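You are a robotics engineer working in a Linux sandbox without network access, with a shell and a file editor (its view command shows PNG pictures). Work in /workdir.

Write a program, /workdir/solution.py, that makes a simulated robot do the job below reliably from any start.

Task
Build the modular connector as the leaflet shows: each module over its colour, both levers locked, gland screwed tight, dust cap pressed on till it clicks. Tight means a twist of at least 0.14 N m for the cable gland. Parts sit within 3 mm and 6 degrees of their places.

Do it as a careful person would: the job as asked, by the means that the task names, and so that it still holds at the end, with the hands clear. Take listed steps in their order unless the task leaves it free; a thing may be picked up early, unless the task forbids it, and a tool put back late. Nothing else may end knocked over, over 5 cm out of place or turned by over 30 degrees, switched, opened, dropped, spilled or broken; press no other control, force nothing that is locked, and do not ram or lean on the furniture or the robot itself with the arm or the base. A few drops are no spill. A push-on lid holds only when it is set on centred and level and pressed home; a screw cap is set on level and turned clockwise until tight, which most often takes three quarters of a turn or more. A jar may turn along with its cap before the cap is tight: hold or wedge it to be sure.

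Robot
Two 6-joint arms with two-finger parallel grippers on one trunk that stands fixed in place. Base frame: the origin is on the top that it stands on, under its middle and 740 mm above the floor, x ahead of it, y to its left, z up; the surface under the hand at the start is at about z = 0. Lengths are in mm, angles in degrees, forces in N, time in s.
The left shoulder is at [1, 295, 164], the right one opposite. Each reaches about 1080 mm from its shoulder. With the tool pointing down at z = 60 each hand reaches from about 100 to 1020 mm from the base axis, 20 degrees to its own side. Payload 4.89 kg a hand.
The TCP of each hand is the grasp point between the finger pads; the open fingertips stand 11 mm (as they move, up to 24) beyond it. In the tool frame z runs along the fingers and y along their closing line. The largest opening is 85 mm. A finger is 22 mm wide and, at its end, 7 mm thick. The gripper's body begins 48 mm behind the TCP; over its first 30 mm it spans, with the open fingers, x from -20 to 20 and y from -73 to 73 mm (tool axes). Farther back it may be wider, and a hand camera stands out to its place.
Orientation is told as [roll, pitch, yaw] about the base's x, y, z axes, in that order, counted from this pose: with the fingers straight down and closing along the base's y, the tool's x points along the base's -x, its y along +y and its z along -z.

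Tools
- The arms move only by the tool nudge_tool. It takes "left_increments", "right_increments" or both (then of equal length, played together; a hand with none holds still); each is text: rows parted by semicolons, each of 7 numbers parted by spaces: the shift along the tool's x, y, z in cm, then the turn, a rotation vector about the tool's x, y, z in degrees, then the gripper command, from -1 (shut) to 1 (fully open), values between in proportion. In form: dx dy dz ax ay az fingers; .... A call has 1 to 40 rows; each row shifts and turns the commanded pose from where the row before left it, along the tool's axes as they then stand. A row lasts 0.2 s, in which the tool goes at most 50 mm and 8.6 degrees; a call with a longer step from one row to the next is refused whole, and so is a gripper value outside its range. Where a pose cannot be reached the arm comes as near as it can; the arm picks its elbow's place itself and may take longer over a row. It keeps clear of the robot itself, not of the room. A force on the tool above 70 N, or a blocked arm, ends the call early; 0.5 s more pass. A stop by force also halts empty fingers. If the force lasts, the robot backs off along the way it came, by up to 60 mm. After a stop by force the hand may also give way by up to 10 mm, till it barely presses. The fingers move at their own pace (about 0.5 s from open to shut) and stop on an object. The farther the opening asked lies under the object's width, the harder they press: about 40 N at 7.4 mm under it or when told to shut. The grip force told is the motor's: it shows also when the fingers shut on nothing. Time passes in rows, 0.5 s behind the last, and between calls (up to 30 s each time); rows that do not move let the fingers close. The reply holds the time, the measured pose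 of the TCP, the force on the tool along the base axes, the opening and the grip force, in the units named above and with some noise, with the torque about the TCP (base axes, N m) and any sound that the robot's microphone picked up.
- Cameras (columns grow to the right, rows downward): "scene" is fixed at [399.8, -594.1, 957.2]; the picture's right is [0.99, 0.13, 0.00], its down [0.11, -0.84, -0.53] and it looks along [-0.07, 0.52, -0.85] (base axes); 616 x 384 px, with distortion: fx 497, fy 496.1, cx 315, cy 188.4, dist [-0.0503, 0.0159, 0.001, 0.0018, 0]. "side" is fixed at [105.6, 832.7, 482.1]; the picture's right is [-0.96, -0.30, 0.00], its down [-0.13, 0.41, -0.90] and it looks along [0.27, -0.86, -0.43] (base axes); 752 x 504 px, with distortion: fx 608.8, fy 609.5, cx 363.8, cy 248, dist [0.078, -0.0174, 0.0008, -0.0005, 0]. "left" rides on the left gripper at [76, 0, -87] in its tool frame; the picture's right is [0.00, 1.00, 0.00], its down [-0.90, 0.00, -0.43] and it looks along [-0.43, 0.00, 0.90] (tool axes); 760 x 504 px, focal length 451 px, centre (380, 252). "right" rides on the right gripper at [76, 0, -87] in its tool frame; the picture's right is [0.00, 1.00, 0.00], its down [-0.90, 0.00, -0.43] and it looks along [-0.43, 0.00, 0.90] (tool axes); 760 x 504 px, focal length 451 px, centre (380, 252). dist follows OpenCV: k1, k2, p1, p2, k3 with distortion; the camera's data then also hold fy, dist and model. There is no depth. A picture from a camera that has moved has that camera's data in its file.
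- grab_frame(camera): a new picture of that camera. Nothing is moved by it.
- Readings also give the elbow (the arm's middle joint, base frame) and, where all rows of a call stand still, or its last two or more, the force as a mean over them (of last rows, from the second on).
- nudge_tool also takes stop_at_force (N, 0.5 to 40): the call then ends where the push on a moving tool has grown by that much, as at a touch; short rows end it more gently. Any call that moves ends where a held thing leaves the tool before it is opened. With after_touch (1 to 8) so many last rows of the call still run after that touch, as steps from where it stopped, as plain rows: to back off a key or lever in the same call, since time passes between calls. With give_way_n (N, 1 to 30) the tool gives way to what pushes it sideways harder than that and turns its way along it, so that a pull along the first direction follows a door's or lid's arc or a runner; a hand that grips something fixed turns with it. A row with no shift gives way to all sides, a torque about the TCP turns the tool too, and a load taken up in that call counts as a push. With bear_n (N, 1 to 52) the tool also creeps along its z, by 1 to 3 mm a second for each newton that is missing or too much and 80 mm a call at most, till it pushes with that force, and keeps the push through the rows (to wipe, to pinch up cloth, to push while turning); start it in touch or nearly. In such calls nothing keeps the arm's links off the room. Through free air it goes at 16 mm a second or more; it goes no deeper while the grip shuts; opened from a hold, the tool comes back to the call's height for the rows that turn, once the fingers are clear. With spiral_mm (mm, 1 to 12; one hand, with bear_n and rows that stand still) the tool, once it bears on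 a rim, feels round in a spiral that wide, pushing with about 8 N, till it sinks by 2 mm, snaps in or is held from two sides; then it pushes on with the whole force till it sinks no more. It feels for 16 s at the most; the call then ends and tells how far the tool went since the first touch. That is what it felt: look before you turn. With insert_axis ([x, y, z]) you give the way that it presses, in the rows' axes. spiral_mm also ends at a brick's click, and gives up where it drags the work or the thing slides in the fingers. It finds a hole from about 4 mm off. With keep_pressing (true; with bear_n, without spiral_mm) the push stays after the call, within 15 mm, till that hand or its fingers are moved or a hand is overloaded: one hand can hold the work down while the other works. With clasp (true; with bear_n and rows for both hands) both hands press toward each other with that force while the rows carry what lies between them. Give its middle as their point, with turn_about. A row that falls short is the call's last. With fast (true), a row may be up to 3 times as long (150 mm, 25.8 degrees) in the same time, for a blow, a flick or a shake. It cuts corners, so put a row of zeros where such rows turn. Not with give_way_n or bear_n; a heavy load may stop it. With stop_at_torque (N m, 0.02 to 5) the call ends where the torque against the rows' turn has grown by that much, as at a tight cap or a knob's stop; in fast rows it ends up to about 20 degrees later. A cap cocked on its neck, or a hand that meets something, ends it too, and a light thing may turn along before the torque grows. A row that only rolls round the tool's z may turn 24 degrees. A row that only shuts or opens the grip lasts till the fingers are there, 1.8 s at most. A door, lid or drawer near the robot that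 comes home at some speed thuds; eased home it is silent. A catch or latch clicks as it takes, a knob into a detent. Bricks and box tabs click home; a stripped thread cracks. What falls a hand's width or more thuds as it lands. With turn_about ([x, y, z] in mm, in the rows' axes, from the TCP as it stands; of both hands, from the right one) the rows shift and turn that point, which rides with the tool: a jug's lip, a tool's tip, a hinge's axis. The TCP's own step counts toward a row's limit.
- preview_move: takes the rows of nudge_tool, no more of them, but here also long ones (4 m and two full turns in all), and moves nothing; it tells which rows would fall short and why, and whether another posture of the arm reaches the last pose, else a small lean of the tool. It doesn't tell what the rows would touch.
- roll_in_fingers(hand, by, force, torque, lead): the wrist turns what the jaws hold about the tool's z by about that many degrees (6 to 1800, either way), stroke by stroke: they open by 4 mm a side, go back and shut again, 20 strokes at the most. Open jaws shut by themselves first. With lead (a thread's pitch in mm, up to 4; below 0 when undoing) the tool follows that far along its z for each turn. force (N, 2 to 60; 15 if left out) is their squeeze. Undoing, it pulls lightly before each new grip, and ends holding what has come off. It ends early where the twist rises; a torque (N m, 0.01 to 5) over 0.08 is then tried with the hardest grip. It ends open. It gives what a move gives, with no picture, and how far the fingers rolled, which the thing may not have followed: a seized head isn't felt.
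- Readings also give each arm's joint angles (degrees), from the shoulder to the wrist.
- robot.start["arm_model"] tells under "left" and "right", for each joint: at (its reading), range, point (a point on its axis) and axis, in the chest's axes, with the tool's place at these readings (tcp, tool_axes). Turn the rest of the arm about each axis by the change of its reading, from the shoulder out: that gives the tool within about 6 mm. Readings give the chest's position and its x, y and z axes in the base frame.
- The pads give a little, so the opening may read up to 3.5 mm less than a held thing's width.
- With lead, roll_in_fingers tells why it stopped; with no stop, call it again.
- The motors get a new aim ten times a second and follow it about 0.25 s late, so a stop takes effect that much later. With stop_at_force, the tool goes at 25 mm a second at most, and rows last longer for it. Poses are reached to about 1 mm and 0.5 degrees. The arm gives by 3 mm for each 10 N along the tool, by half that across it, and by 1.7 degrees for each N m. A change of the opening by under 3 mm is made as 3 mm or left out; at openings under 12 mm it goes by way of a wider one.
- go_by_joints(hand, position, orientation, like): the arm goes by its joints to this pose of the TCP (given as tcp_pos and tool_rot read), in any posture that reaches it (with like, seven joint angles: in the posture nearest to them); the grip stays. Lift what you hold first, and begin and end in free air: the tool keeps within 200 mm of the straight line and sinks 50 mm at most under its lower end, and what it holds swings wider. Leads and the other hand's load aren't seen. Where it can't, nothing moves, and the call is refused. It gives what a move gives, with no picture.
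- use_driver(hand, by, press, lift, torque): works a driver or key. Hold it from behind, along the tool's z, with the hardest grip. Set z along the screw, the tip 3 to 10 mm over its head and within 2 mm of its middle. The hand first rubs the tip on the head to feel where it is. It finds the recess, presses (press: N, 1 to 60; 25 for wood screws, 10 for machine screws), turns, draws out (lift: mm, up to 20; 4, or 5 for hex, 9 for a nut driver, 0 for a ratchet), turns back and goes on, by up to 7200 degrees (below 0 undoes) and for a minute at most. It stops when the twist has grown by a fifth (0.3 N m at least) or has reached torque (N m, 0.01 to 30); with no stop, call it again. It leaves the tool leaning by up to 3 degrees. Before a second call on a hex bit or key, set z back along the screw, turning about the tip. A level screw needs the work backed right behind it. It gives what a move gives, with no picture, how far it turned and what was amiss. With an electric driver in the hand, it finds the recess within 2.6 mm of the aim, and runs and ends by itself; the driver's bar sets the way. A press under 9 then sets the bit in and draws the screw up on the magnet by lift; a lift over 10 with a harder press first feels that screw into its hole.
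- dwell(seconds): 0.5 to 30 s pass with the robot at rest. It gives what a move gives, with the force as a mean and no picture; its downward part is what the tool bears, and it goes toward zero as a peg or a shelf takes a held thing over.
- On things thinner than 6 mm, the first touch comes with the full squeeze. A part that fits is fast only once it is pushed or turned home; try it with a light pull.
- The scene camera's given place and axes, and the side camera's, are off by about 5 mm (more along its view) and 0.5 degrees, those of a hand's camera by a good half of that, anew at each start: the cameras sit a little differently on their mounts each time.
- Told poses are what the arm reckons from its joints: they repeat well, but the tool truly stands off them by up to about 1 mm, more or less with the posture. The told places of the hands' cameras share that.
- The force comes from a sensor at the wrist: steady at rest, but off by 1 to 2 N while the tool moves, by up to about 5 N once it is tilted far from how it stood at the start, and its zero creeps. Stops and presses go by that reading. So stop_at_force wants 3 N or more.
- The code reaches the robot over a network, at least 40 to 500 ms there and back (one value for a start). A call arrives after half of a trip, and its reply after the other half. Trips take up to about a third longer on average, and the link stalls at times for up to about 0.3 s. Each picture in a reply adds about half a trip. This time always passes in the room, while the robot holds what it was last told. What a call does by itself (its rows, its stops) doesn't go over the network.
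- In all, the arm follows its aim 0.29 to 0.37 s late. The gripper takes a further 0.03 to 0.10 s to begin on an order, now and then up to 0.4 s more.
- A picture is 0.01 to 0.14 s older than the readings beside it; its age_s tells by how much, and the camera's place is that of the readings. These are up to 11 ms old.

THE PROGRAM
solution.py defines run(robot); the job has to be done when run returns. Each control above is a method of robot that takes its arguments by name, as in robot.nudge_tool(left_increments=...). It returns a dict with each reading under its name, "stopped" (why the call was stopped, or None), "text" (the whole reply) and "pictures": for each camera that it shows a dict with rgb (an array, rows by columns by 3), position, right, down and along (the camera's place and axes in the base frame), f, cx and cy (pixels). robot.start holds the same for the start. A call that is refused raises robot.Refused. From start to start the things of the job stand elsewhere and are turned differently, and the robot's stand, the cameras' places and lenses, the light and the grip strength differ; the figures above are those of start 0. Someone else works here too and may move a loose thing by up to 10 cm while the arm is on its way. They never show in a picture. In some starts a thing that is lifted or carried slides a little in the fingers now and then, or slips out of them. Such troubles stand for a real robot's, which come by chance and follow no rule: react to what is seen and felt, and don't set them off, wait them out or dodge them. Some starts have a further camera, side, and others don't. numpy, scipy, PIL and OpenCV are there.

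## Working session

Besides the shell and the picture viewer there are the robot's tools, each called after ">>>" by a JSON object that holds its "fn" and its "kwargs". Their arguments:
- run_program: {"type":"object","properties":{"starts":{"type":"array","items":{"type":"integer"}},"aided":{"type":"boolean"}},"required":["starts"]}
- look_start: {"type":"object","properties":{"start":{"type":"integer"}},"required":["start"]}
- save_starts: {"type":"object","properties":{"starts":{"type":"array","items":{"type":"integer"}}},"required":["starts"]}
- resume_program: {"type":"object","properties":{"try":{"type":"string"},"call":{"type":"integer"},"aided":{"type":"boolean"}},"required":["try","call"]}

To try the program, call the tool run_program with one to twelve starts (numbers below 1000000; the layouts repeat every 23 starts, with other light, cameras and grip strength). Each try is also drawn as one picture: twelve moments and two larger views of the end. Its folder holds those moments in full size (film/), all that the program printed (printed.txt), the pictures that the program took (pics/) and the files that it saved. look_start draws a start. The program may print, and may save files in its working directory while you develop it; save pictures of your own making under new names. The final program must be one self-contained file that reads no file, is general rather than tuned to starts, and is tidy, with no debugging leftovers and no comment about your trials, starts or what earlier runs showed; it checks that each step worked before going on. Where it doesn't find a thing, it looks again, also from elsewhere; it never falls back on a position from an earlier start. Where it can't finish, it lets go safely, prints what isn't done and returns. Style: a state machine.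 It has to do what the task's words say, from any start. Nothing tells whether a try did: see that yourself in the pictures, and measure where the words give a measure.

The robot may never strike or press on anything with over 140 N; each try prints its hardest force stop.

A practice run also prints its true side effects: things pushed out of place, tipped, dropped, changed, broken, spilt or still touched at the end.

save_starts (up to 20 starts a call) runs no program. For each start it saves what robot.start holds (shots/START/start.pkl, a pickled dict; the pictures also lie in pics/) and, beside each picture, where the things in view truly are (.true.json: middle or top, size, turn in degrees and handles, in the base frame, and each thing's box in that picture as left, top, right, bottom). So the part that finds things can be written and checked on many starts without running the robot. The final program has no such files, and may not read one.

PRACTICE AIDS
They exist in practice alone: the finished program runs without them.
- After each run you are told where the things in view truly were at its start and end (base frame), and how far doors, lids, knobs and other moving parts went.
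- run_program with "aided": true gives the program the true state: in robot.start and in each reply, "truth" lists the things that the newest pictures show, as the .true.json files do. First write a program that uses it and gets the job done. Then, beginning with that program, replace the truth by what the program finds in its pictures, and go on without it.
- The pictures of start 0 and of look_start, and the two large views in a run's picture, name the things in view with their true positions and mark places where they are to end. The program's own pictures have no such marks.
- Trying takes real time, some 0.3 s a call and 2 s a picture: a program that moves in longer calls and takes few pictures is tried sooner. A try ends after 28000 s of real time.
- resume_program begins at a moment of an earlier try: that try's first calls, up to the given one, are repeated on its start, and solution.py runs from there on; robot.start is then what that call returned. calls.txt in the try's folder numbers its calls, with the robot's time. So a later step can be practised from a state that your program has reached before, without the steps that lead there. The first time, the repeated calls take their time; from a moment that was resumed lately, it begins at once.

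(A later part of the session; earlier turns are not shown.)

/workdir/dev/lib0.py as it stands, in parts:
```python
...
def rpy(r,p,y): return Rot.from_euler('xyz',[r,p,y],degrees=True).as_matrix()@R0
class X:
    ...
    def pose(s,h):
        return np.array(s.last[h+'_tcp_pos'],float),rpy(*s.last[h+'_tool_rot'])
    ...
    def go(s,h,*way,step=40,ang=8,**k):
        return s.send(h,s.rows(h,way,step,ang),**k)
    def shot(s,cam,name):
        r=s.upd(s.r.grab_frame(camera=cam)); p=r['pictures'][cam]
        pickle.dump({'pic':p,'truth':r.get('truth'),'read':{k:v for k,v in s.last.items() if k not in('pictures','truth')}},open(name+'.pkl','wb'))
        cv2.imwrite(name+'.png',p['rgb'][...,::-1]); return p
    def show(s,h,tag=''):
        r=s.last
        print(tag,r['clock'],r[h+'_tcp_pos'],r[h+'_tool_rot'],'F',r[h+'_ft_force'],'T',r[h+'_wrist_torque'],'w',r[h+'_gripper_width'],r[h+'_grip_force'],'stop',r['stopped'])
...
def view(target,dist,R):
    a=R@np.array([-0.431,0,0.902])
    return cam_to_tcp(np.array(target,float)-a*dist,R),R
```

View /workdir/tmp/a.png

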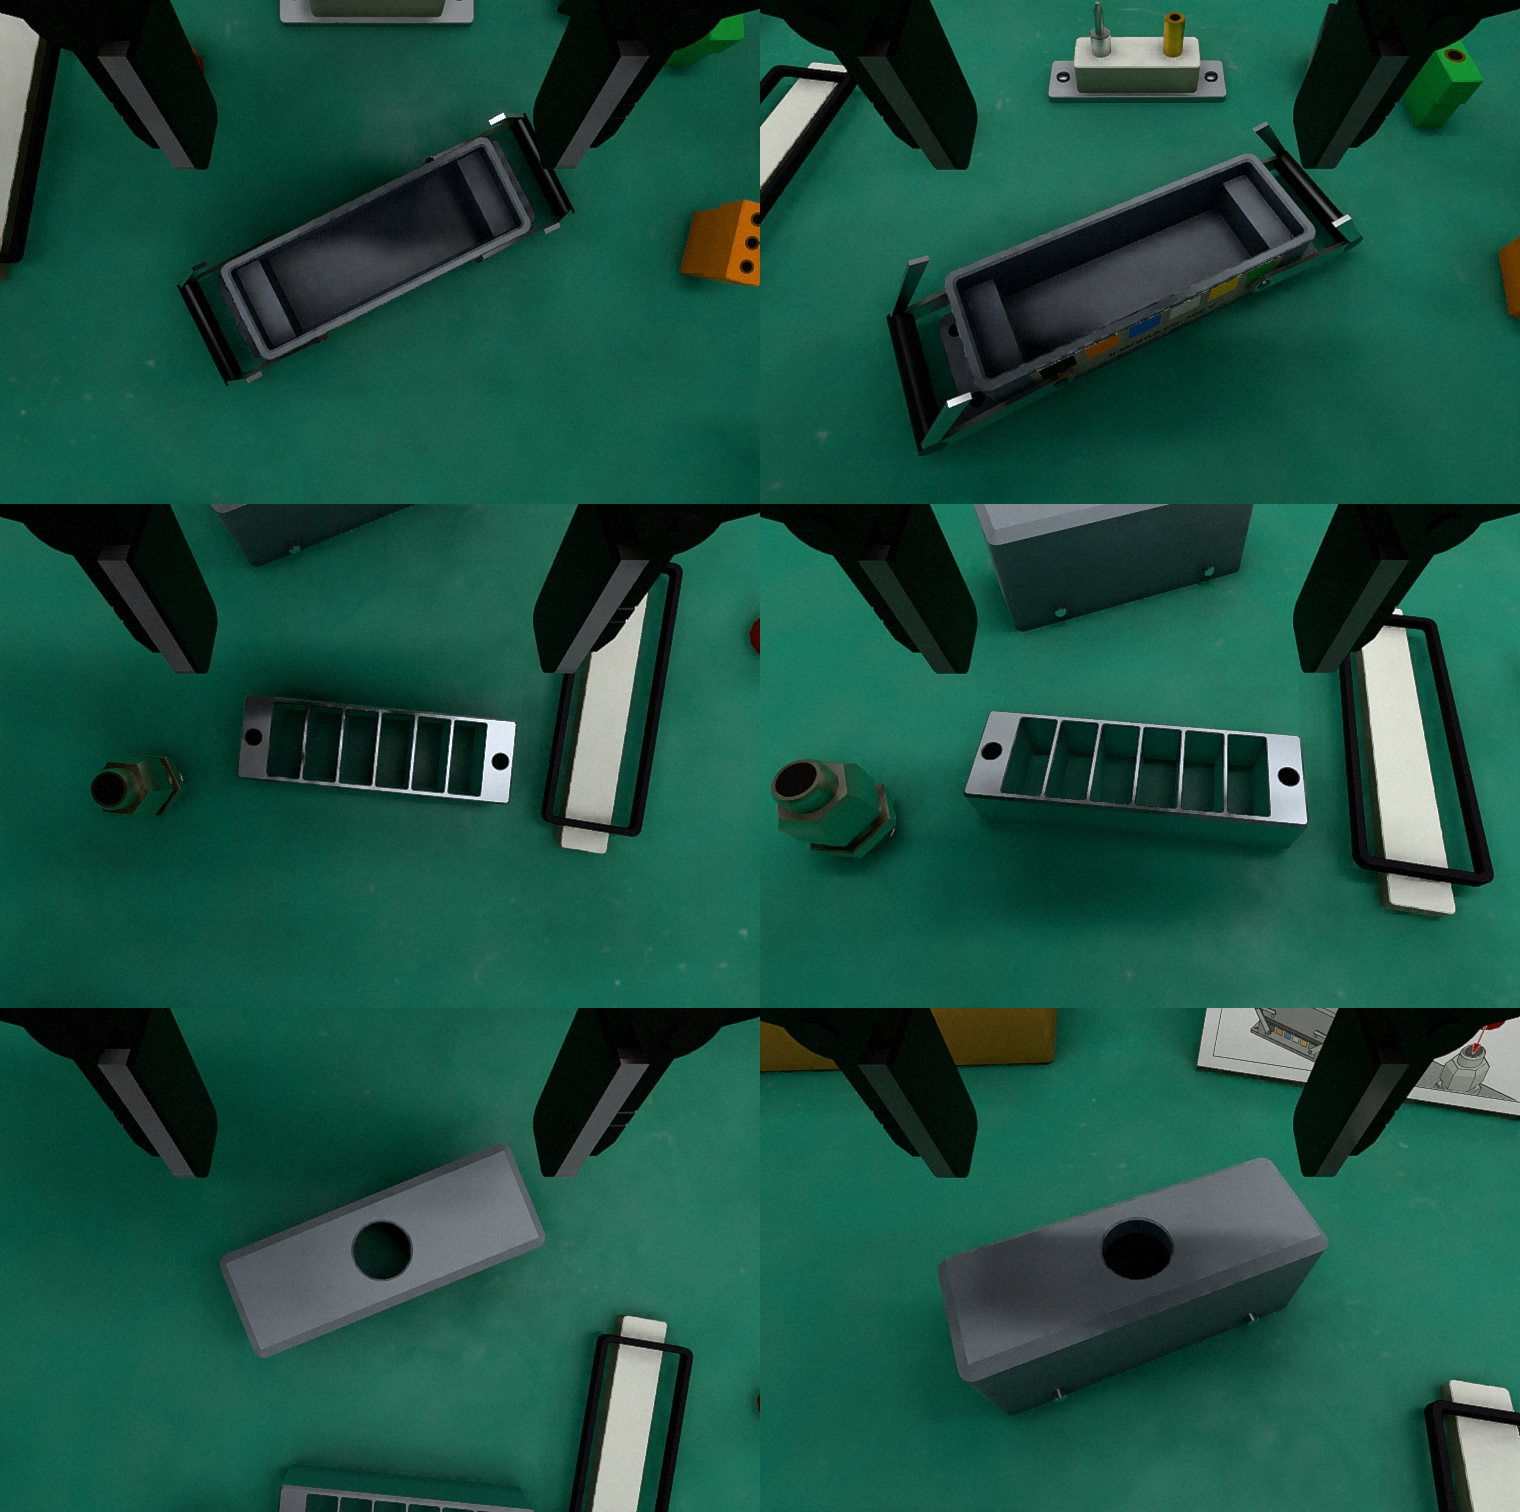

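View /workdir/tmp/b.png

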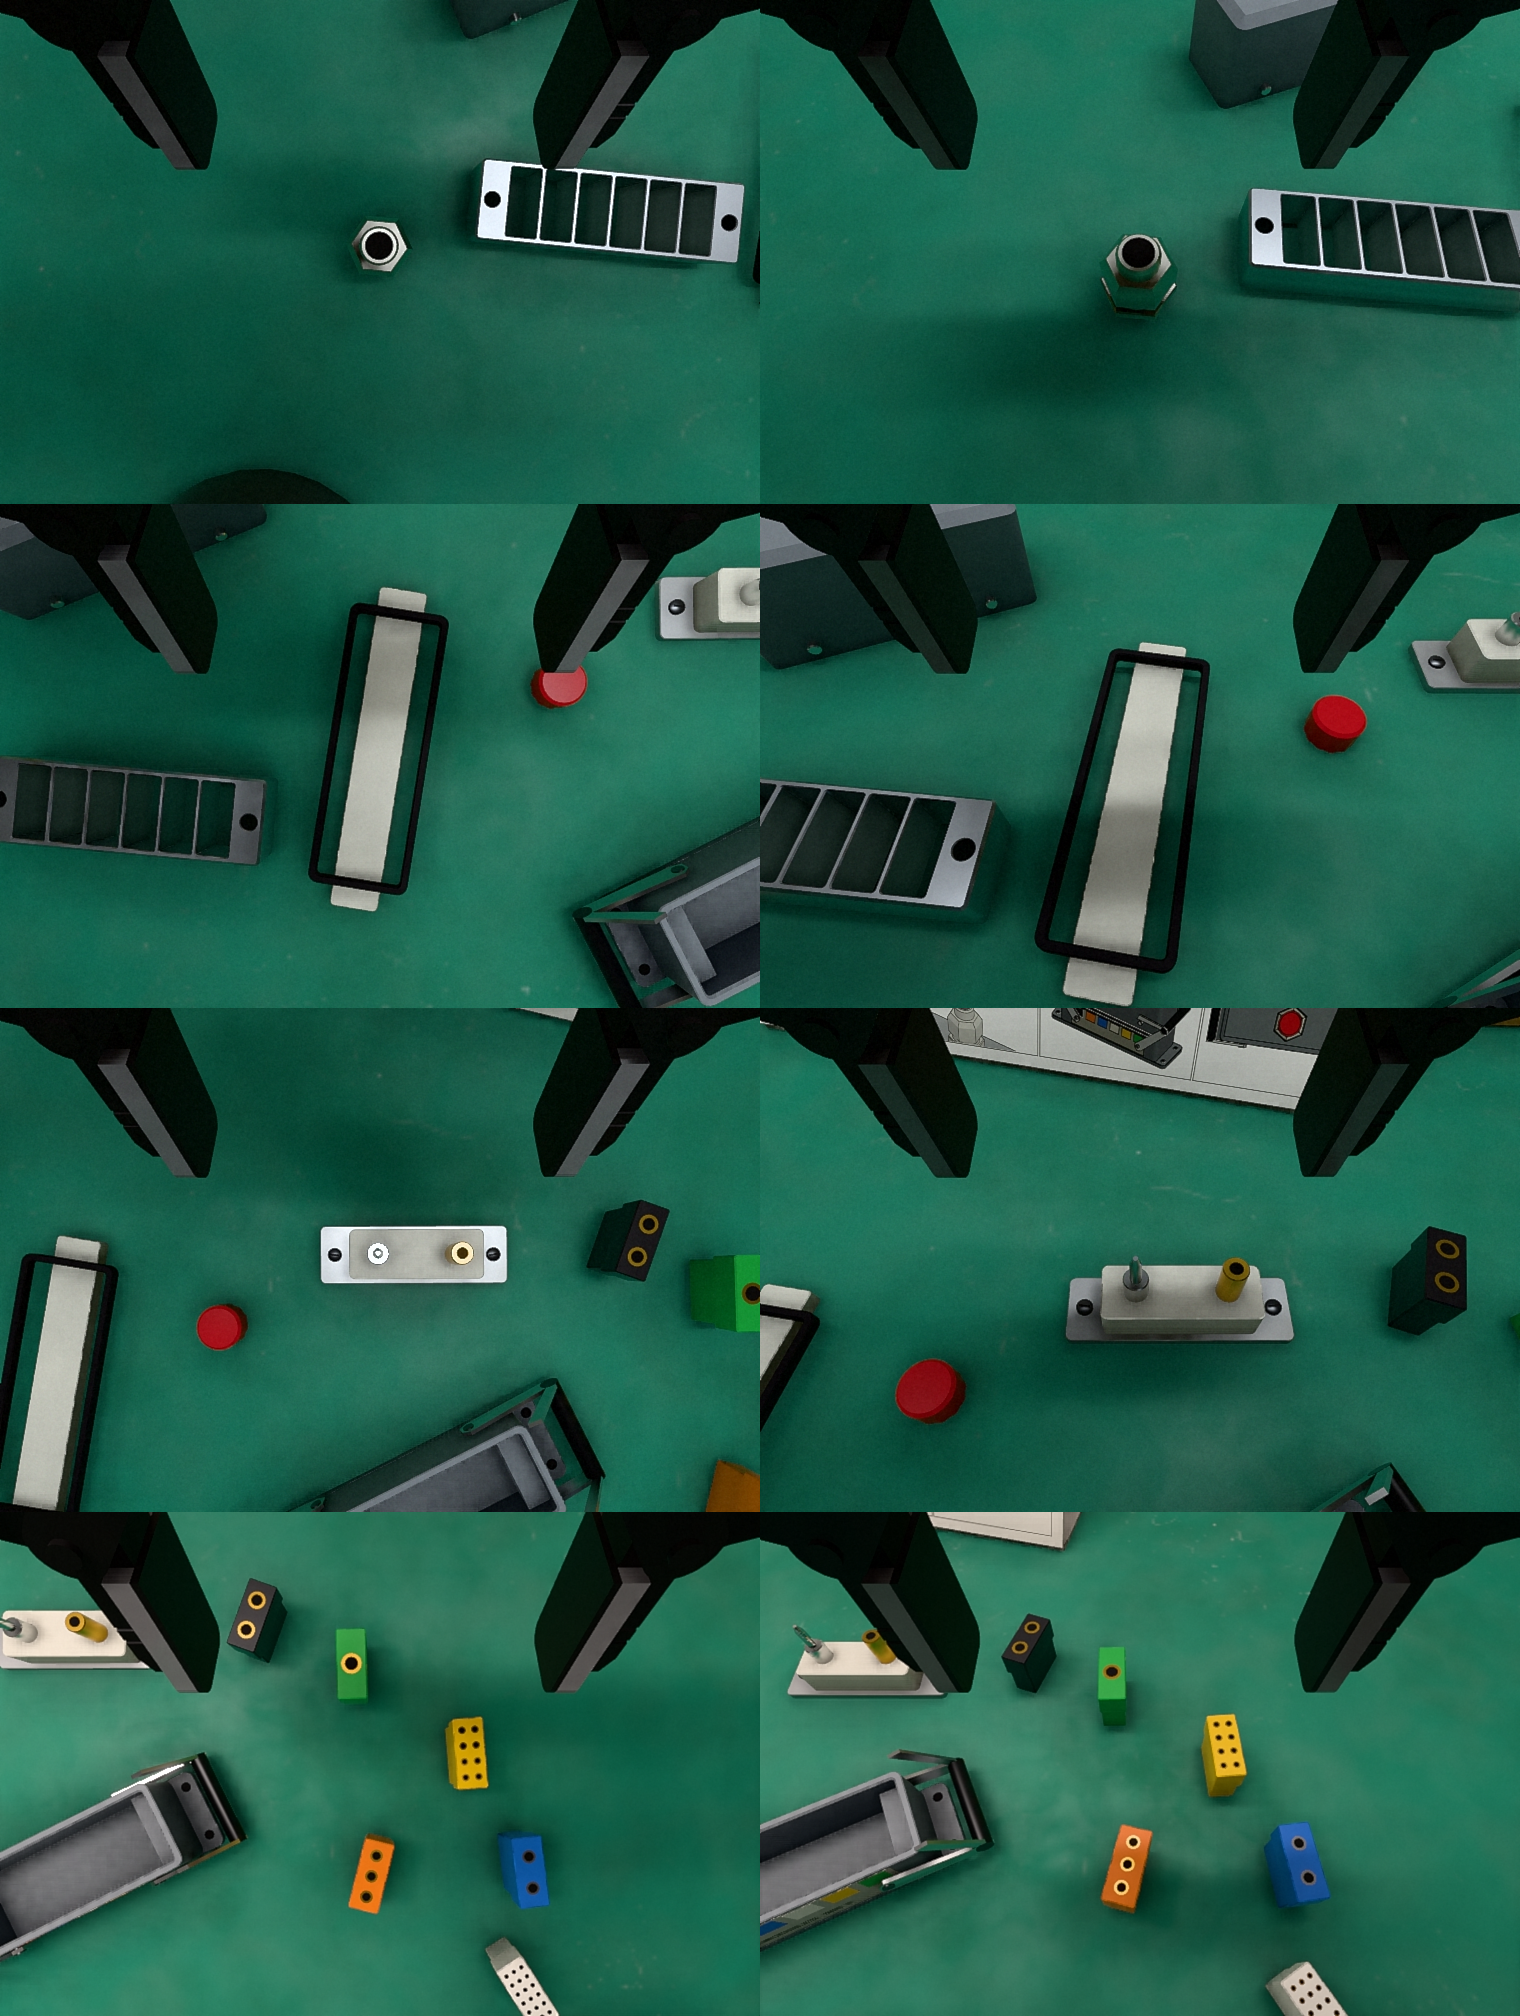

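```bash
cd /workdir && cat > dev/e2.py <<'E'
def run(robot):
    x=X(robot); T=x.truth
    p,R=x.pose('left')
    x.go('left',(p+[0,0,40],R),((350,50,370),R),((330,200,250),R))
    def tour(h,n,views,c=None):
        c=np.array(T[n]['centre'] if c is None else c)
        for i,(pitch,yaw,d) in enumerate(views):
            q,R=view(c,d,rpy(0,pitch,yaw))
            p,_=x.pose(h)
            x.go(h,([p[0],p[1],max(p[2],130)],x.pose(h)[1]),([q[0],q[1],max(q[2],130)],R),(q,R)); x.r.dwell(seconds=0.5)
            x.show(h,n); x.shot(h,n.split()[-1]+f'_{h[0]}{i}')
    V=[(25,0,170),(0,0,160),(0,60,160),(0,-60,160),(55,0,170),(25,90,170)]
    tour('left','connector hood',[(25,0,200),(0,0,190),(-30,0,210),(55,0,200)])
    tour('left','module frame',V)
    tour('left','cable gland',[(25,0,160),(0,0,150),(80,-20,160),(90,0,170)])
    tour('left','profile gasket',[(25,90,180),(0,90,170),(0,0,170),(25,0,200)])
    tour('left','dust cap',[(25,0,150),(0,0,140)])
    tour('left','base housing',[(25,26,180),(0,26,170),(-25,26,200),(60,26,180),(80,26,200),(0,-64,190),(25,-64,200)])
    x.go('left',((330,100,200),rpy(0,0,0)),((330,300,300),rpy(0,0,0)))
    x.go('right',((300,-260,300),rpy(0,0,0)))
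    tour('right','guide pin',[(25,0,160),(0,0,150),(-30,0,190),(0,70,160)],c=(375,-80,30))
    tour('right','control module',[(25,0,160),(0,0,150),(0,90,150),(-30,90,200),(0,-60,160)])
    tour('right','base housing',[(25,26,180),(0,26,170),(0,116,190),(-20,116,220)])
    x.go('right',((330,-300,300),rpy(0,0,0)))
E
cat dev/lib0.py dev/e2.py > solution.py
```

```text
(no output)
```

>>> {"fn": "run_program", "kwargs": {"starts": [0], "aided": true}}

```text
start 0: the program ran to its end; ended at 151 s after 124 calls; force stops 0; side effects: none; picture: runs/005_start0/film.png
truly, at the start (base frame, mm): base housing middle [238.0, -80.0, 17.0], turned -64.0 degrees; module frame middle [275.0, 238.0, 13.0], turned -96.0 degrees; guide pin middle [375.0, -60.0, 29.0], turned -90.0 degrees; guide bush middle [375.0, -100.0, 25.0], turned -90.0 degrees; power module middle [381.0, -190.0, 18.0], turned -110.0 degrees; pin module middle [240.0, -255.0, 18.0], turned -104.0 degrees; air module middle [242.0, -341.0, 18.0], turned -83.0 degrees; signal module middle [177.0, -339.0, 18.0], turned -58.0 degrees; control module middle [306.0, -308.0, 18.0], turned -86.0 degrees; earth module middle [355.0, -244.0, 18.0], turned -89.0 degrees; profile gasket middle [304.0, 118.0, 11.0], turned -10.0 degrees; connector hood middle [421.0, 249.0, 29.0], turned -68.0 degrees; cable gland middle [258.0, 354.0, 23.0], turned -65.0 degrees; dust cap middle [336.0, 26.0, 7.0], turned -87.0 degrees; leaflet middle [641.0, -18.0, 133.0], turned -103.0 degrees; parts carton middle [695.0, -420.0, 75.0], turned -92.0 degrees
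truly, at the end (base frame, mm): base housing middle [238.0, -80.0, 17.0], turned -64.0 degrees; module frame middle [275.0, 238.0, 13.0], turned -96.0 degrees; guide pin middle [375.0, -60.0, 29.0], turned -90.0 degrees; guide bush middle [375.0, -100.0, 25.0], turned -90.0 degrees; power module middle [381.0, -190.0, 18.0], turned -110.0 degrees; pin module middle [240.0, -255.0, 18.0], turned -104.0 degrees; air module middle [242.0, -341.0, 18.0], turned -83.0 degrees; signal module middle [177.0, -339.0, 18.0], turned -58.0 degrees; control module middle [306.0, -308.0, 18.0], turned -86.0 degrees; earth module middle [355.0, -244.0, 18.0], turned -89.0 degrees; profile gasket middle [304.0, 118.0, 11.0], turned -10.0 degrees; connector hood middle [409.0, 303.0, 29.0], turned -67.0 degrees; cable gland middle [258.0, 354.0, 23.0], turned -65.0 degrees; dust cap middle [336.0, 26.0, 7.0], turned -87.0 degrees; right locking lever middle [276.0, -156.0, 16.0], turned to -0.0 degrees (shut 0.0, open 52.0); gasket rest middle [304.0, 118.0, 4.0], turned -10.0 degrees
truly, parts that move: left locking lever turns from 0 (shut) to 52 (open) degrees: -0 at the start, -0 to -0 on the way, -0 at the end; right locking lever turns from 0 (shut) to 52 (open) degrees: -0 at the start, -0 to -0 on the way, -0 at the end
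07.5] [1.8, 25.2, 90.3] F [-0.1, -0.4, -0.1] T [0.04, -0.02, 0.0] w 85.1 0.1 stop None
base housing 71.7 [275.3, 268.9, 107.5] [1.8, 25.2, 90.3] F [0.1, -0.1, -0.2] T [0.0, -0.01, 0.0] w 85.1 0.1 stop None
base housing 74.0 [275.3, 268.9, 107.5] [1.8, 25.2, 90.3] F [0.3, -0.2, 0.1] T [0.03, 0.03, -0.02] w 85.1 0.1 stop None
base housing 76.3 [275.3, 268.9, 107.5] [1.8, 25.2, 90.3] F [0.2, -0.1, -0.1] T [0.02, 0.01, -0.01] w 85.1 0.0 stop None
base housing 78.7 [275.3, 268.9, 107.5] [1.8, 25.2, 90.3] F [0.3, -0.3, 0.0] T [0.04, 0.03, -0.01] w 85.1 0.0 stop None
base housing 81.0 [275.3, 268.9, 107.5] [1.8, 25.2, 90.3] F [0.4, -0.5, -0.1] T [0.05, 0.04, -0.02] w 85.1 0.0 stop None
base housing 83.3 [275.2, 268.9, 107.5] [1.8, 25.2, 90.3] F [0.3, -0.1, 0.1] T [0.03, 0.02, -0.01] w 85.1 0.1 stop None
base housing 85.7 [275.3, 268.9, 107.5] [1.8, 25.2, 90.3] F [0.6, -0.5, 0.1] T [0.07, 0.06, -0.04] w 85.1 0.0 stop None
guide pin 96.6 [404.5, -78.7, 80.2] [0.1, 25.2, 0.2] F [-1.2, -2.0, 0.6] T [0.23, -0.21, -0.11] w 85.1 0.0 stop None
guide pin 100.4 [386.8, -80.1, 78.3] [0.2, -0.1, 0.1] F [0.3, 0.0, 0.5] T [0.01, 0.02, 0.03] w 85.1 0.1 stop None
guide pin 103.9 [327.1, -80.1, 100.1] [0.1, -30.1, 0.0] F [1.3, 1.9, -0.9] T [-0.23, 0.13, -0.07] w 85.1 0.1 stop None
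guide pin 108.6 [378.0, -73.3, 86.9] [0.2, 0.1, 69.8] F [-0.3, -0.5, -0.1] T [0.08, -0.04, 0.04] w 85.1 0.0 stop None
control module 113.6 [336.5, -308.3, 67.5] [-0.2, 25.1, 0.0] F [-1.1, -1.5, 0.7] T [0.16, -0.24, -0.08] w 85.1 0.1 stop None
control module 117.3 [316.9, -307.9, 66.0] [0.1, 0.1, 0.1] F [-0.2, -0.1, 0.3] T [0.0, -0.02, 0.03] w 85.1 0.0 stop None
control module 122.7 [306.5, -296.6, 66.6] [0.1, -0.1, 89.9] F [0.4, -0.2, 0.3] T [0.0, 0.03, 0.04] w 85.1 0.1 stop None
control module 126.0 [305.3, -357.4, 129.8] [-0.3, -27.2, 89.9] F [0.2, -0.9, -0.4] T [0.15, 0.02, 0.02] w 85.1 0.1 stop None
control module 128.6 [305.4, -357.1, 129.6] [-0.2, -27.1, 89.4] F [0.6, -0.9, -0.3] T [0.15, 0.07, 0.04] w 85.1 0.0 stop None
base housing 133.5 [264.5, -66.5, 86.1] [0.0, 25.1, 26.1] F [-1.4, -1.6, 0.5] T [0.2, -0.24, -0.04] w 85.1 0.1 stop None
base housing 137.2 [240.8, -78.7, 83.0] [0.2, 0.0, 26.1] F [0.3, -0.1, 0.1] T [0.02, 0.04, 0.03] w 85.1 0.1 stop None
base housing 142.4 [239.9, -84.9, 102.0] [0.0, 0.1, 115.9] F [0.3, 0.1, 0.2] T [-0.03, 0.03, 0.03] w 85.1 0.1 stop None
base housing 145.5 [262.7, -130.4, 115.0] [-0.1, -20.2, 116.0] F [0.1, -1.4, 0.5] T [0.15, -0.03, -0.02] w 85.1 0.1 stop None
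```

```bash
cd /workdir && head -24 runs/005_start0/printed.txt | cut -c1-150; python3 - <<'E'
import pickle
for n in ('frame_l5','gland_l0','housing_l0'):
    d=pickle.load(open(f'runs/005_start0/{n}.pkl','rb'))
    print(n,{k:v for k,v in d['read'].items() if k!='text' and k!='arm_model'})
for n in ('hood_l0','hood_l1','hood_l2','hood_l3'):
    d=pickle.load(open(f'runs/005_start0/{n}.pkl','rb'))
    print([t['centre'] for t in d['truth'] if 'hood' in t['name']])
E
```

```text
connector hood 5.4 [451.7, 249.6, 117.9] [0.2, 25.1, 0.0] F [1.3, 0.2, -0.5] T [0.0, 0.18, 0.02] w 85.1 0.1 stop None
connector hood 8.7 [414.7, 248.6, 113.9] [0.2, -0.2, 0.0] F [0.0, 0.3, 0.1] T [-0.06, 0.0, 0.01] w 85.1 0.1 stop None
connector hood 12.2 [357.1, 248.7, 110.4] [-0.3, -29.9, 0.1] F [-2.0, -0.4, 1.1] T [0.04, -0.12, 0.06] w 85.1 0.2 stop None
connector hood 16.9 [492.3, 248.9, 90.5] [0.1, 54.9, 0.0] F [0.8, 0.1, 0.0] T [-0.01, -0.03, 0.03] w 85.1 0.1 stop None
module frame 20.6 [305.3, 237.5, 72.3] [-0.1, 25.1, -0.1] F [0.9, 0.2, -0.1] T [-0.04, 0.08, 0.05] w 85.1 0.1 stop None
module frame 24.6 [281.6, 237.6, 70.5] [0.3, -0.1, 0.1] F [0.1, 0.6, 0.2] T [-0.08, 0.01, 0.01] w 85.1 0.0 stop None
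module frame 29.2 [278.9, 244.9, 70.5] [-0.1, 0.0, 60.1] F [0.3, 0.3, 0.3] T [-0.02, 0.04, 0.02] w 85.1 0.1 stop None
module frame 35.3 [279.3, 231.0, 70.6] [-0.3, 0.0, -60.0] F [0.2, 0.3, 0.7] T [-0.06, 0.02, 0.02] w 85.1 0.0 stop None
module frame 40.4 [331.1, 238.1, 50.6] [0.0, 53.4, 0.2] F [-2.3, 0.4, 10.6] T [0.06, -1.05, 0.03] w 85.1 0.1 stop None
module frame 45.8 [275.4, 269.1, 71.8] [1.9, 25.3, 90.3] F [0.7, -0.1, 0.4] T [0.01, 0.07, -0.02] w 85.1 0.0 stop None
cable gland 48.3 [275.2, 268.9, 107.6] [1.8, 25.2, 90.3] F [0.5, 0.0, -0.2] T [-0.01, 0.06, -0.02] w 85.1 0.1 stop None
cable gland 50.6 [275.3, 268.9, 107.5] [1.8, 25.2, 90.3] F [0.2, 0.1, -0.1] T [-0.03, 0.01, -0.01] w 85.1 0.0 stop None
cable gland 52.9 [275.3, 268.9, 107.5] [1.8, 25.2, 90.3] F [0.3, -0.2, 0.0] T [0.02, 0.03, -0.02] w 85.1 0.2 stop None
cable gland 55.3 [275.3, 268.9, 107.5] [1.8, 25.2, 90.3] F [0.3, -0.1, -0.2] T [0.0, 0.02, -0.01] w 85.1 0.1 stop None
profile gasket 57.7 [275.3, 268.9, 107.5] [1.8, 25.2, 90.3] F [0.1, -0.3, -0.1] T [0.03, -0.01, 0.0] w 85.1 0.1 stop None
profile gasket 60.0 [275.3, 268.9, 107.5] [1.8, 25.2, 90.3] F [0.4, -0.3, -0.1] T [0.04, 0.03, -0.02] w 85.1 0.0 stop None
profile gasket 62.4 [275.3, 268.9, 107.5] [1.8, 25.2, 90.3] F [0.4, -0.1, 0.0] T [0.01, 0.03, -0.03] w 85.1 0.1 stop None
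profile gasket 64.7 [275.3, 268.9, 107.5] [1.8, 25.2, 90.3] F [0.5, 0.0, -0.1] T [0.01, 0.05, -0.03] w 85.1 0.1 stop None
dust cap 67.0 [275.3, 268.9, 107.5] [1.8, 25.2, 90.3] F [0.1, -0.1, -0.1] T [0.0, 0.0, 0.0] w 85.1 0.1 stop None
dust cap 69.4 [275.3, 268.9, 107.5] [1.8, 25.2, 90.3] F [-0.1, -0.4, -0.1] T [0.04, -0.02, 0.0] w 85.1 0.1 stop None
base housing 71.7 [275.3, 268.9, 107.5] [1.8, 25.2, 90.3] F [0.1, -0.1, -0.2] T [0.0, -0.01, 0.0] w 85.1 0.1 stop None
base housing 74.0 [275.3, 268.9, 107.5] [1.8, 25.2, 90.3] F [0.3, -0.2, 0.1] T [0.03, 0.03, -0.02] w 85.1 0.1 stop None
base housing 76.3 [275.3, 268.9, 107.5] [1.8, 25.2, 90.3] F [0.2, -0.1, -0.1] T [0.02, 0.01, -0.01] w 85.1 0.0 stop None
base housing 78.7 [275.3, 268.9, 107.5] [1.8, 25.2, 90.3] F [0.3, -0.3, 0.0] T [0.04, 0.03, -0.01] w 85.1 0.0 stop None
frame_l5 {'stopped': None, 'clock': 45.8, 'left_tcp_pos': [275.4, 269.1, 71.8], 'left_tool_rot': [1.9, 25.3, 90.3], 'left_ft_force': [0.7, -0.1, 0.4], 'left_wrist_torque': [0.01, 0.07, -0.02], 'left_gripper_width': 85.1, 'left_grip_force': 0.0, 'left_joint angles': [-24.0, -37.0, 0.0, 156.2, 106.7, 67.8, 63.5], 'left_elbow': [-170.9, 310.2, 503.1], 'right_tcp_pos': [528.8, -478.8, 300.2], 'right_tool_rot': [0.0, 0.0, -0.1], 'right_ft_force': [-0.3, -0.4, 0.0], 'right_wrist_torque': [0.07, -0.04, 0.0], 'right_gripper_width': 85.1, 'right_grip_force': 0.1, 'right_joint angles': [-23.6, -4.9, 0.0, 101.5, 96.6, 90.0, -23.6], 'right_elbow': [30.0, -399.1, 587.0], 'chest position': [-0.1, 0.1, 163.8], 'chest axes': [[1.0, 0.0, 0.0], [0.0, 1.0, 0.0], [0.0, 0.0, 1.0]], "left joints allow a turn about the tool's z of": [50.0, -110.0], 'taken': ''}
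gland_l0 {'stopped': None, 'clock': 48.3, 'left_tcp_pos': [275.2, 268.9, 107.6], 'left_tool_rot': [1.8, 25.2, 90.3], 'left_ft_force': [0.5, 0.0, -0.2], 'left_wrist_torque': [-0.01, 0.06, -0.02], 'left_gripper_width': 85.1, 'left_grip_force': 0.1, 'left_joint angles': [-23.9, -41.6, 0.0, 151.6, 97.5, 67.9, 63.6], 'left_elbow': [-195.1, 299.1, 482.0], 'right_tcp_pos': [528.8, -478.9, 300.2], 'right_tool_rot': [0.0, 0.1, -0.1], 'right_ft_force': [-0.4, -0.3, -0.3], 'right_wrist_torque': [0.06, -0.05, 0.0], 'right_gripper_width': 85.1, 'right_grip_force': 0.0, 'right_joint angles': [-23.6, -4.9, 0.0, 101.5, 96.6, 90.0, -23.5], 'right_elbow': [29.9, -398.8, 588.2], 'chest position': [-0.1, 0.1, 163.8], 'chest axes': [[1.0, 0.0, 0.0], [0.0, 1.0, 0.0], [0.0, 0.0, 1.0]], "left joints allow a turn about the tool's z of": [0.0, 0.0], 'taken': '', 'left hand out of reach, approached as far as the arm can': "row 2 (row 2: the arm would meet the robot's body; short by 22.0 mm and 0.0 degrees)"}
housing_l0 {'stopped': None, 'clock': 71.7, 'left_tcp_pos': [275.3, 268.9, 107.5], 'left_tool_rot': [1.8, 25.2, 90.3], 'left_ft_force': [0.1, -0.1, -0.2], 'left_wrist_torque': [0.0, -0.01, 0.0], 'left_gripper_width': 85.1, 'left_grip_force': 0.1, 'left_joint angles': [-23.9, -41.6, 0.0, 151.6, 97.6, 67.8, 63.5], 'left_elbow': [-195.1, 299.1, 482.0], 'right_tcp_pos': [528.8, -478.9, 300.2], 'right_tool_rot': [0.0, 0.0, -0.1], 'right_ft_force': [-0.2, -0.4, -0.3], 'right_wrist_torque': [0.07, -0.02, 0.0], 'right_gripper_width': 85.1, 'right_grip_force': 0.0, 'right_joint angles': [-23.6, -4.9, 0.0, 101.5, 96.6, 90.0, -23.5], 'right_elbow': [29.9, -398.8, 588.2], 'chest position': [-0.1, 0.1, 163.8], 'chest axes': [[1.0, 0.0, 0.0], [0.0, 1.0, 0.0], [0.0, 0.0, 1.0]], "left joints allow a turn about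 the tool's z of": [0.0, 0.0], 'taken': '', 'left hand out of reach, approached as far as the arm can': "row 1 (row 1: the arm would meet the robot's body; short by 22.0 mm and 0.0 degrees)"}
[[409.0, 303.0, 29.0]]
[[409.0, 303.0, 29.0]]
[[409.0, 303.0, 29.0]]
[[409.0, 303.0, 29.0]]
```

View /workdir/runs/005_start0/film.png

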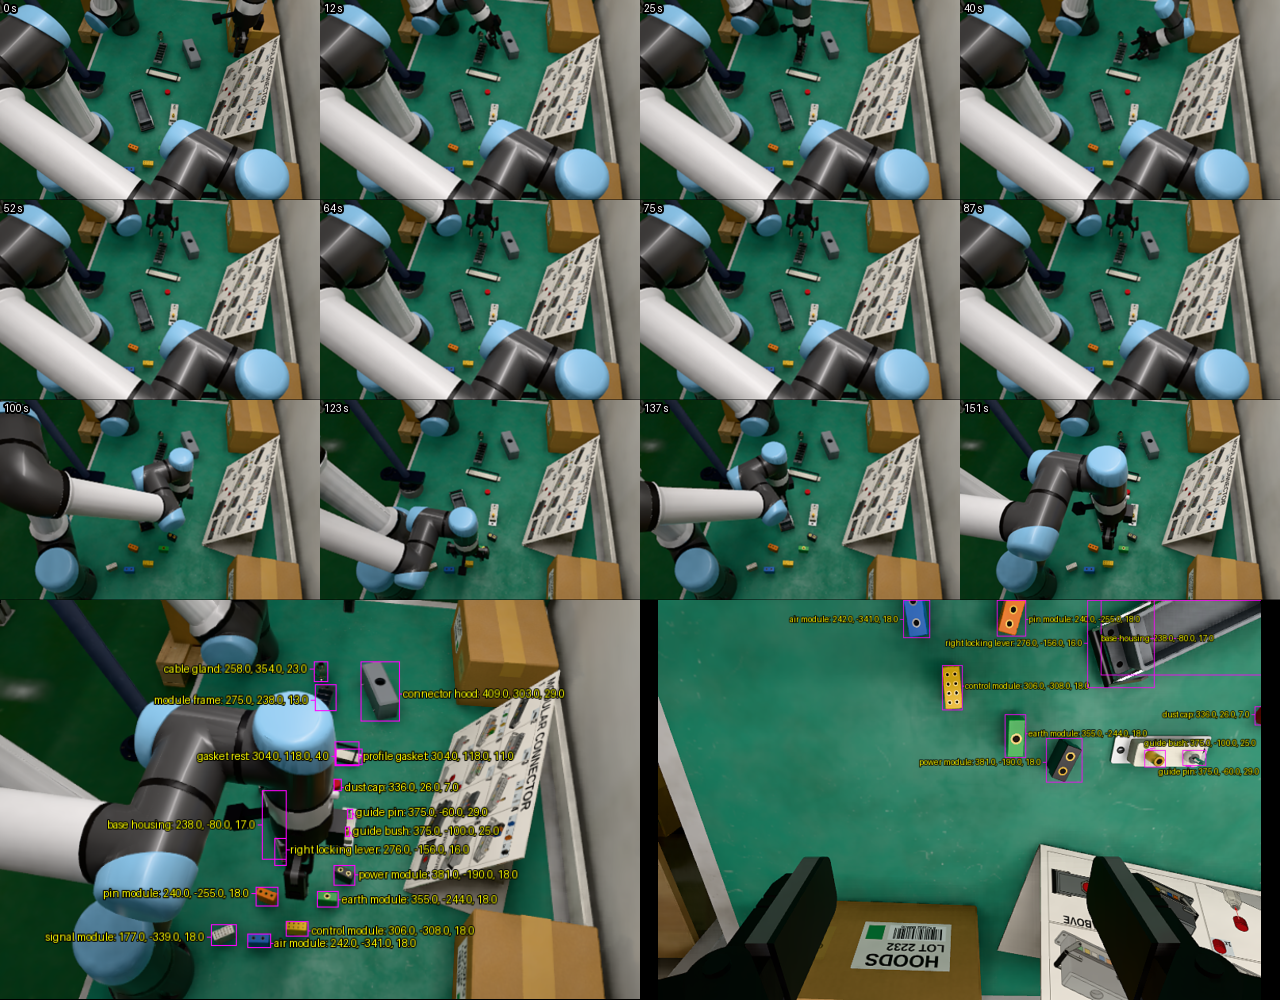

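```bash
cd /workdir && cat > tmp/crop.py <<'E'
import cv2,numpy as np,sys
def sheet(R,items,out,cols=2,size=(760,504),gamma=0.7):
    ims=[]
    for it in items:
        n,box=(it,None) if isinstance(it,str) else it
        im=cv2.imread(R+n+'.png')[::-1,::-1]
        if box: x0,y0,x1,y1=box; im=im[y0:y1,x0:x1]
        k=min(size[0]/im.shape[1],size[1]/im.shape[0])
        im=cv2.resize(im,None,fx=k,fy=k,interpolation=cv2.INTER_CUBIC if k>1 else cv2.INTER_AREA)
        im=(255*(im/255.)**gamma).astype(np.uint8)
        c=np.zeros((size[1],size[0],3),np.uint8); c[:im.shape[0],:im.shape[1]]=im[:size[1],:size[0]]
        cv2.putText(c,n,(3,14),0,0.5,(0,255,255),1); ims.append(c)
    while len(ims)%cols: ims.append(np.zeros_like(ims[0]))
    cv2.imwrite(out,np.vstack([np.hstack(ims[i:i+cols]) for i in range(0,len(ims),cols)]))
E
python3 - <<'E'
import sys; sys.path.insert(0,'tmp')
from crop import *
sheet('runs/005_start0/',[('housing_r0',(110,100,650,400)),('housing_r1',(80,100,680,430)),('housing_r3',(180,80,580,480)),('pin_r2',(230,150,530,350)),('module_r3',(260,130,500,330)),('frame_l0',(160,150,600,350))],'tmp/a.png',size=(840,470))
E
```

```text
(no output)
```

View /workdir/tmp/a.png

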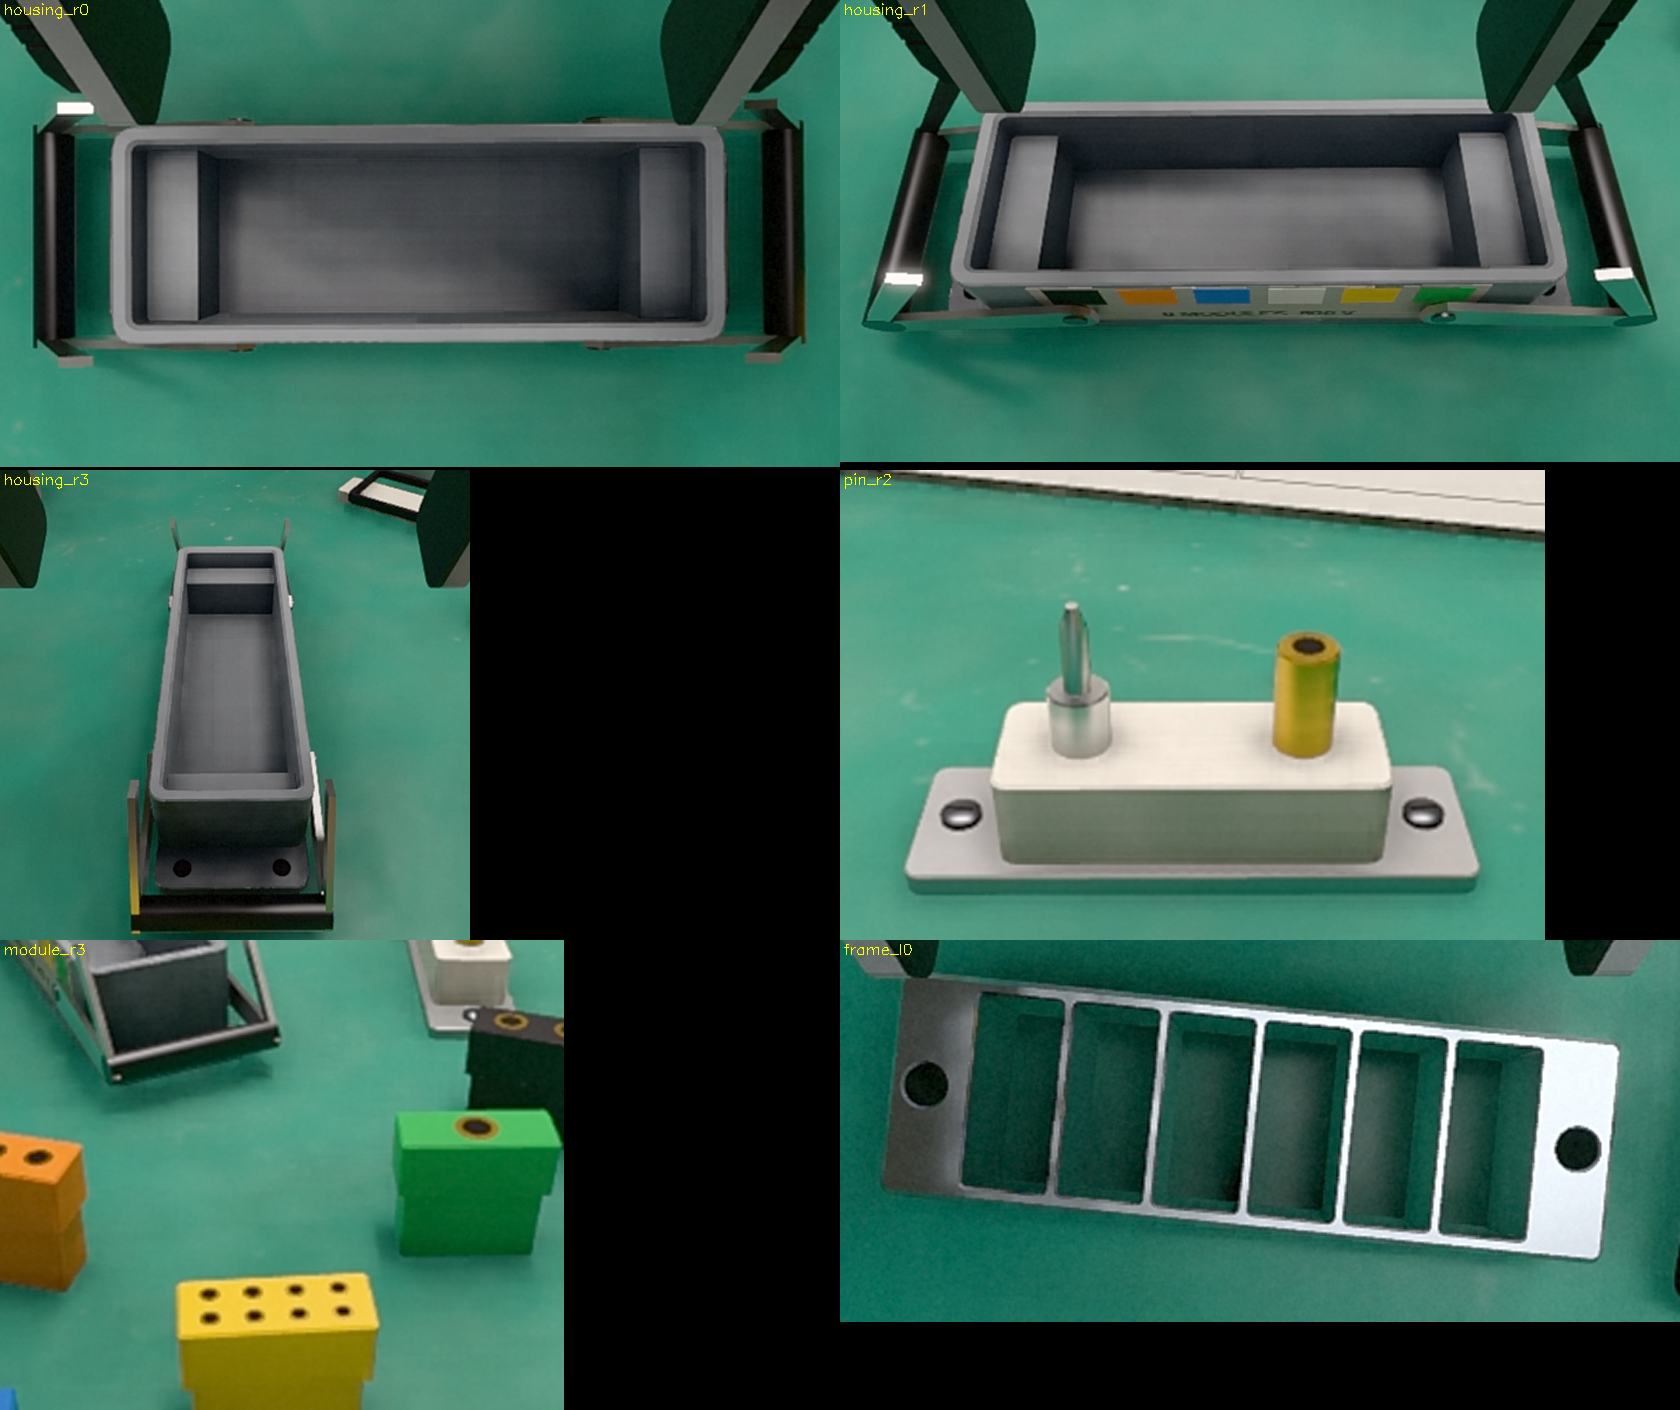

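```bash
cd /workdir && cat > tmp/c1.py <<'E'
import pickle,glob,numpy as np,sys
sys.path.insert(0,'dev')
from lib0 import *
np.set_printoptions(precision=2,suppress=True,linewidth=160)
def rel(p,r,h):
    R=rpy(*r[h+'_tool_rot']); t=np.array(r[h+'_tcp_pos'])
    C=np.c_[p['right'],p['down'],p['along']]
    return R.T@(p['position']-t), Rot.from_matrix(R.T@C).as_euler('xyz',degrees=True)
for f in sorted(glob.glob('runs/005_start0/*_r?.pkl')+glob.glob('runs/005_start0/frame_l?.pkl')):
    d=pickle.load(open(f,'rb')); h='left' if f[-6]=='l' else 'right'
    print(f[-16:],*rel(d['pic'],d['read'],h),d['read'][h+'_tool_rot'])
for s in range(6):
    d=pickle.load(open(f'shots/{s}/start.pkl','rb'))
    print(s,*rel(d['pictures']['left'],d,'left'),*rel(d['pictures']['right'],d,'right'))
ims=[]
for s in range(6):
    ims.append(np.hstack([cv2.imread(f'shots/{s}/pics/000_{h}.png')[290:] for h in ('left','right')]))
cv2.imwrite('tmp/a.png',np.vstack(ims))
E
python3 tmp/c1.py
```

```text
rt0/frame_l0.pkl [ 76.13   1.29 -86.37] [-25.62  -0.01  90.03] [-0.1, 25.1, -0.1]
rt0/frame_l1.pkl [ 75.95   1.18 -86.13] [-25.6   -0.01  90.09] [0.3, -0.1, 0.1]
rt0/frame_l2.pkl [ 75.53   0.6  -86.1 ] [-25.49  -0.18  90.1 ] [-0.1, 0.0, 60.1]
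rt0/frame_l3.pkl [ 77.27   0.51 -86.1 ] [-25.59   0.17  89.99] [-0.3, 0.0, -60.0]
rt0/frame_l4.pkl [ 76.16   1.22 -85.97] [-25.83  -0.    90.03] [0.0, 53.4, 0.2]
rt0/frame_l5.pkl [ 75.35   0.04 -86.65] [-25.59  -0.14  90.08] [1.9, 25.3, 90.3]
0/housing_r0.pkl [ 76.     0.05 -86.97] [-25.62  -0.06  90.03] [0.0, 25.1, 26.1]
0/housing_r1.pkl [ 75.72   0.31 -86.9 ] [-25.63  -0.07  90.04] [0.2, 0.0, 26.1]
0/housing_r2.pkl [ 76.18  -0.44 -86.87] [-25.51  -0.1   90.12] [0.0, 0.1, 115.9]
0/housing_r3.pkl [ 75.73  -0.79 -87.  ] [-25.38  -0.06  90.08] [-0.1, -20.2, 116.0]
t0/module_r0.pkl [ 76.6    0.6  -86.92] [-25.74  -0.02  90.02] [-0.2, 25.1, 0.0]
t0/module_r1.pkl [ 75.85   0.58 -86.67] [-25.62  -0.07  90.04] [0.1, 0.1, 0.1]
t0/module_r2.pkl [ 75.75  -0.38 -86.13] [-25.51  -0.15  90.17] [0.1, -0.1, 89.9]
t0/module_r3.pkl [ 75.16  -1.34 -86.52] [-25.35   0.04  89.99] [-0.3, -27.2, 89.9]
t0/module_r4.pkl [ 75.67  -0.72 -86.8 ] [-25.47  -0.07  89.99] [-0.2, -27.1, 89.4]
tart0/pin_r0.pkl [ 75.94   0.66 -87.16] [-25.66   0.05  90.06] [0.1, 25.2, 0.2]
tart0/pin_r1.pkl [ 76.05   0.34 -86.83] [-25.54  -0.02  90.03] [0.2, -0.1, 0.1]
tart0/pin_r2.pkl [ 75.44   0.75 -86.61] [-25.44  -0.08  90.04] [0.1, -30.1, 0.0]
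tart0/pin_r3.pkl [ 76.03  -0.23 -86.67] [-25.55  -0.13  90.09] [0.2, 0.1, 69.8]
0 [ 75.9   1.5 -86.4] [-25.52  -0.03  90.08] [ 75.5    0.57 -86.9 ] [-25.52  -0.01  90.03]
1 [ 76.   -0.8 -86.1] [-25.56   0.04  89.93] [ 76.55  -0.8  -86.87] [-25.53   0.1   89.9 ]
2 [ 76.6  -0.7 -86.3] [-25.54  -0.04  90.08] [ 76.9  -0.2 -86.9] [-25.44   0.    90.1 ]
3 [ 77.4    0.23 -86.17] [-25.44  -0.04  90.07] [ 76.55   0.3  -87.04] [-25.46  -0.02  90.07]
4 [ 76.4   -0.85 -86.6 ] [-25.49  -0.02  90.01] [ 76.7  -0.3 -87.1] [-25.49   0.01  90.06]
5 [ 76.7  -1.2 -86.1] [-25.5    0.05  89.99] [ 77.1  -0.7 -86.9] [-25.51   0.05  90.01]
```

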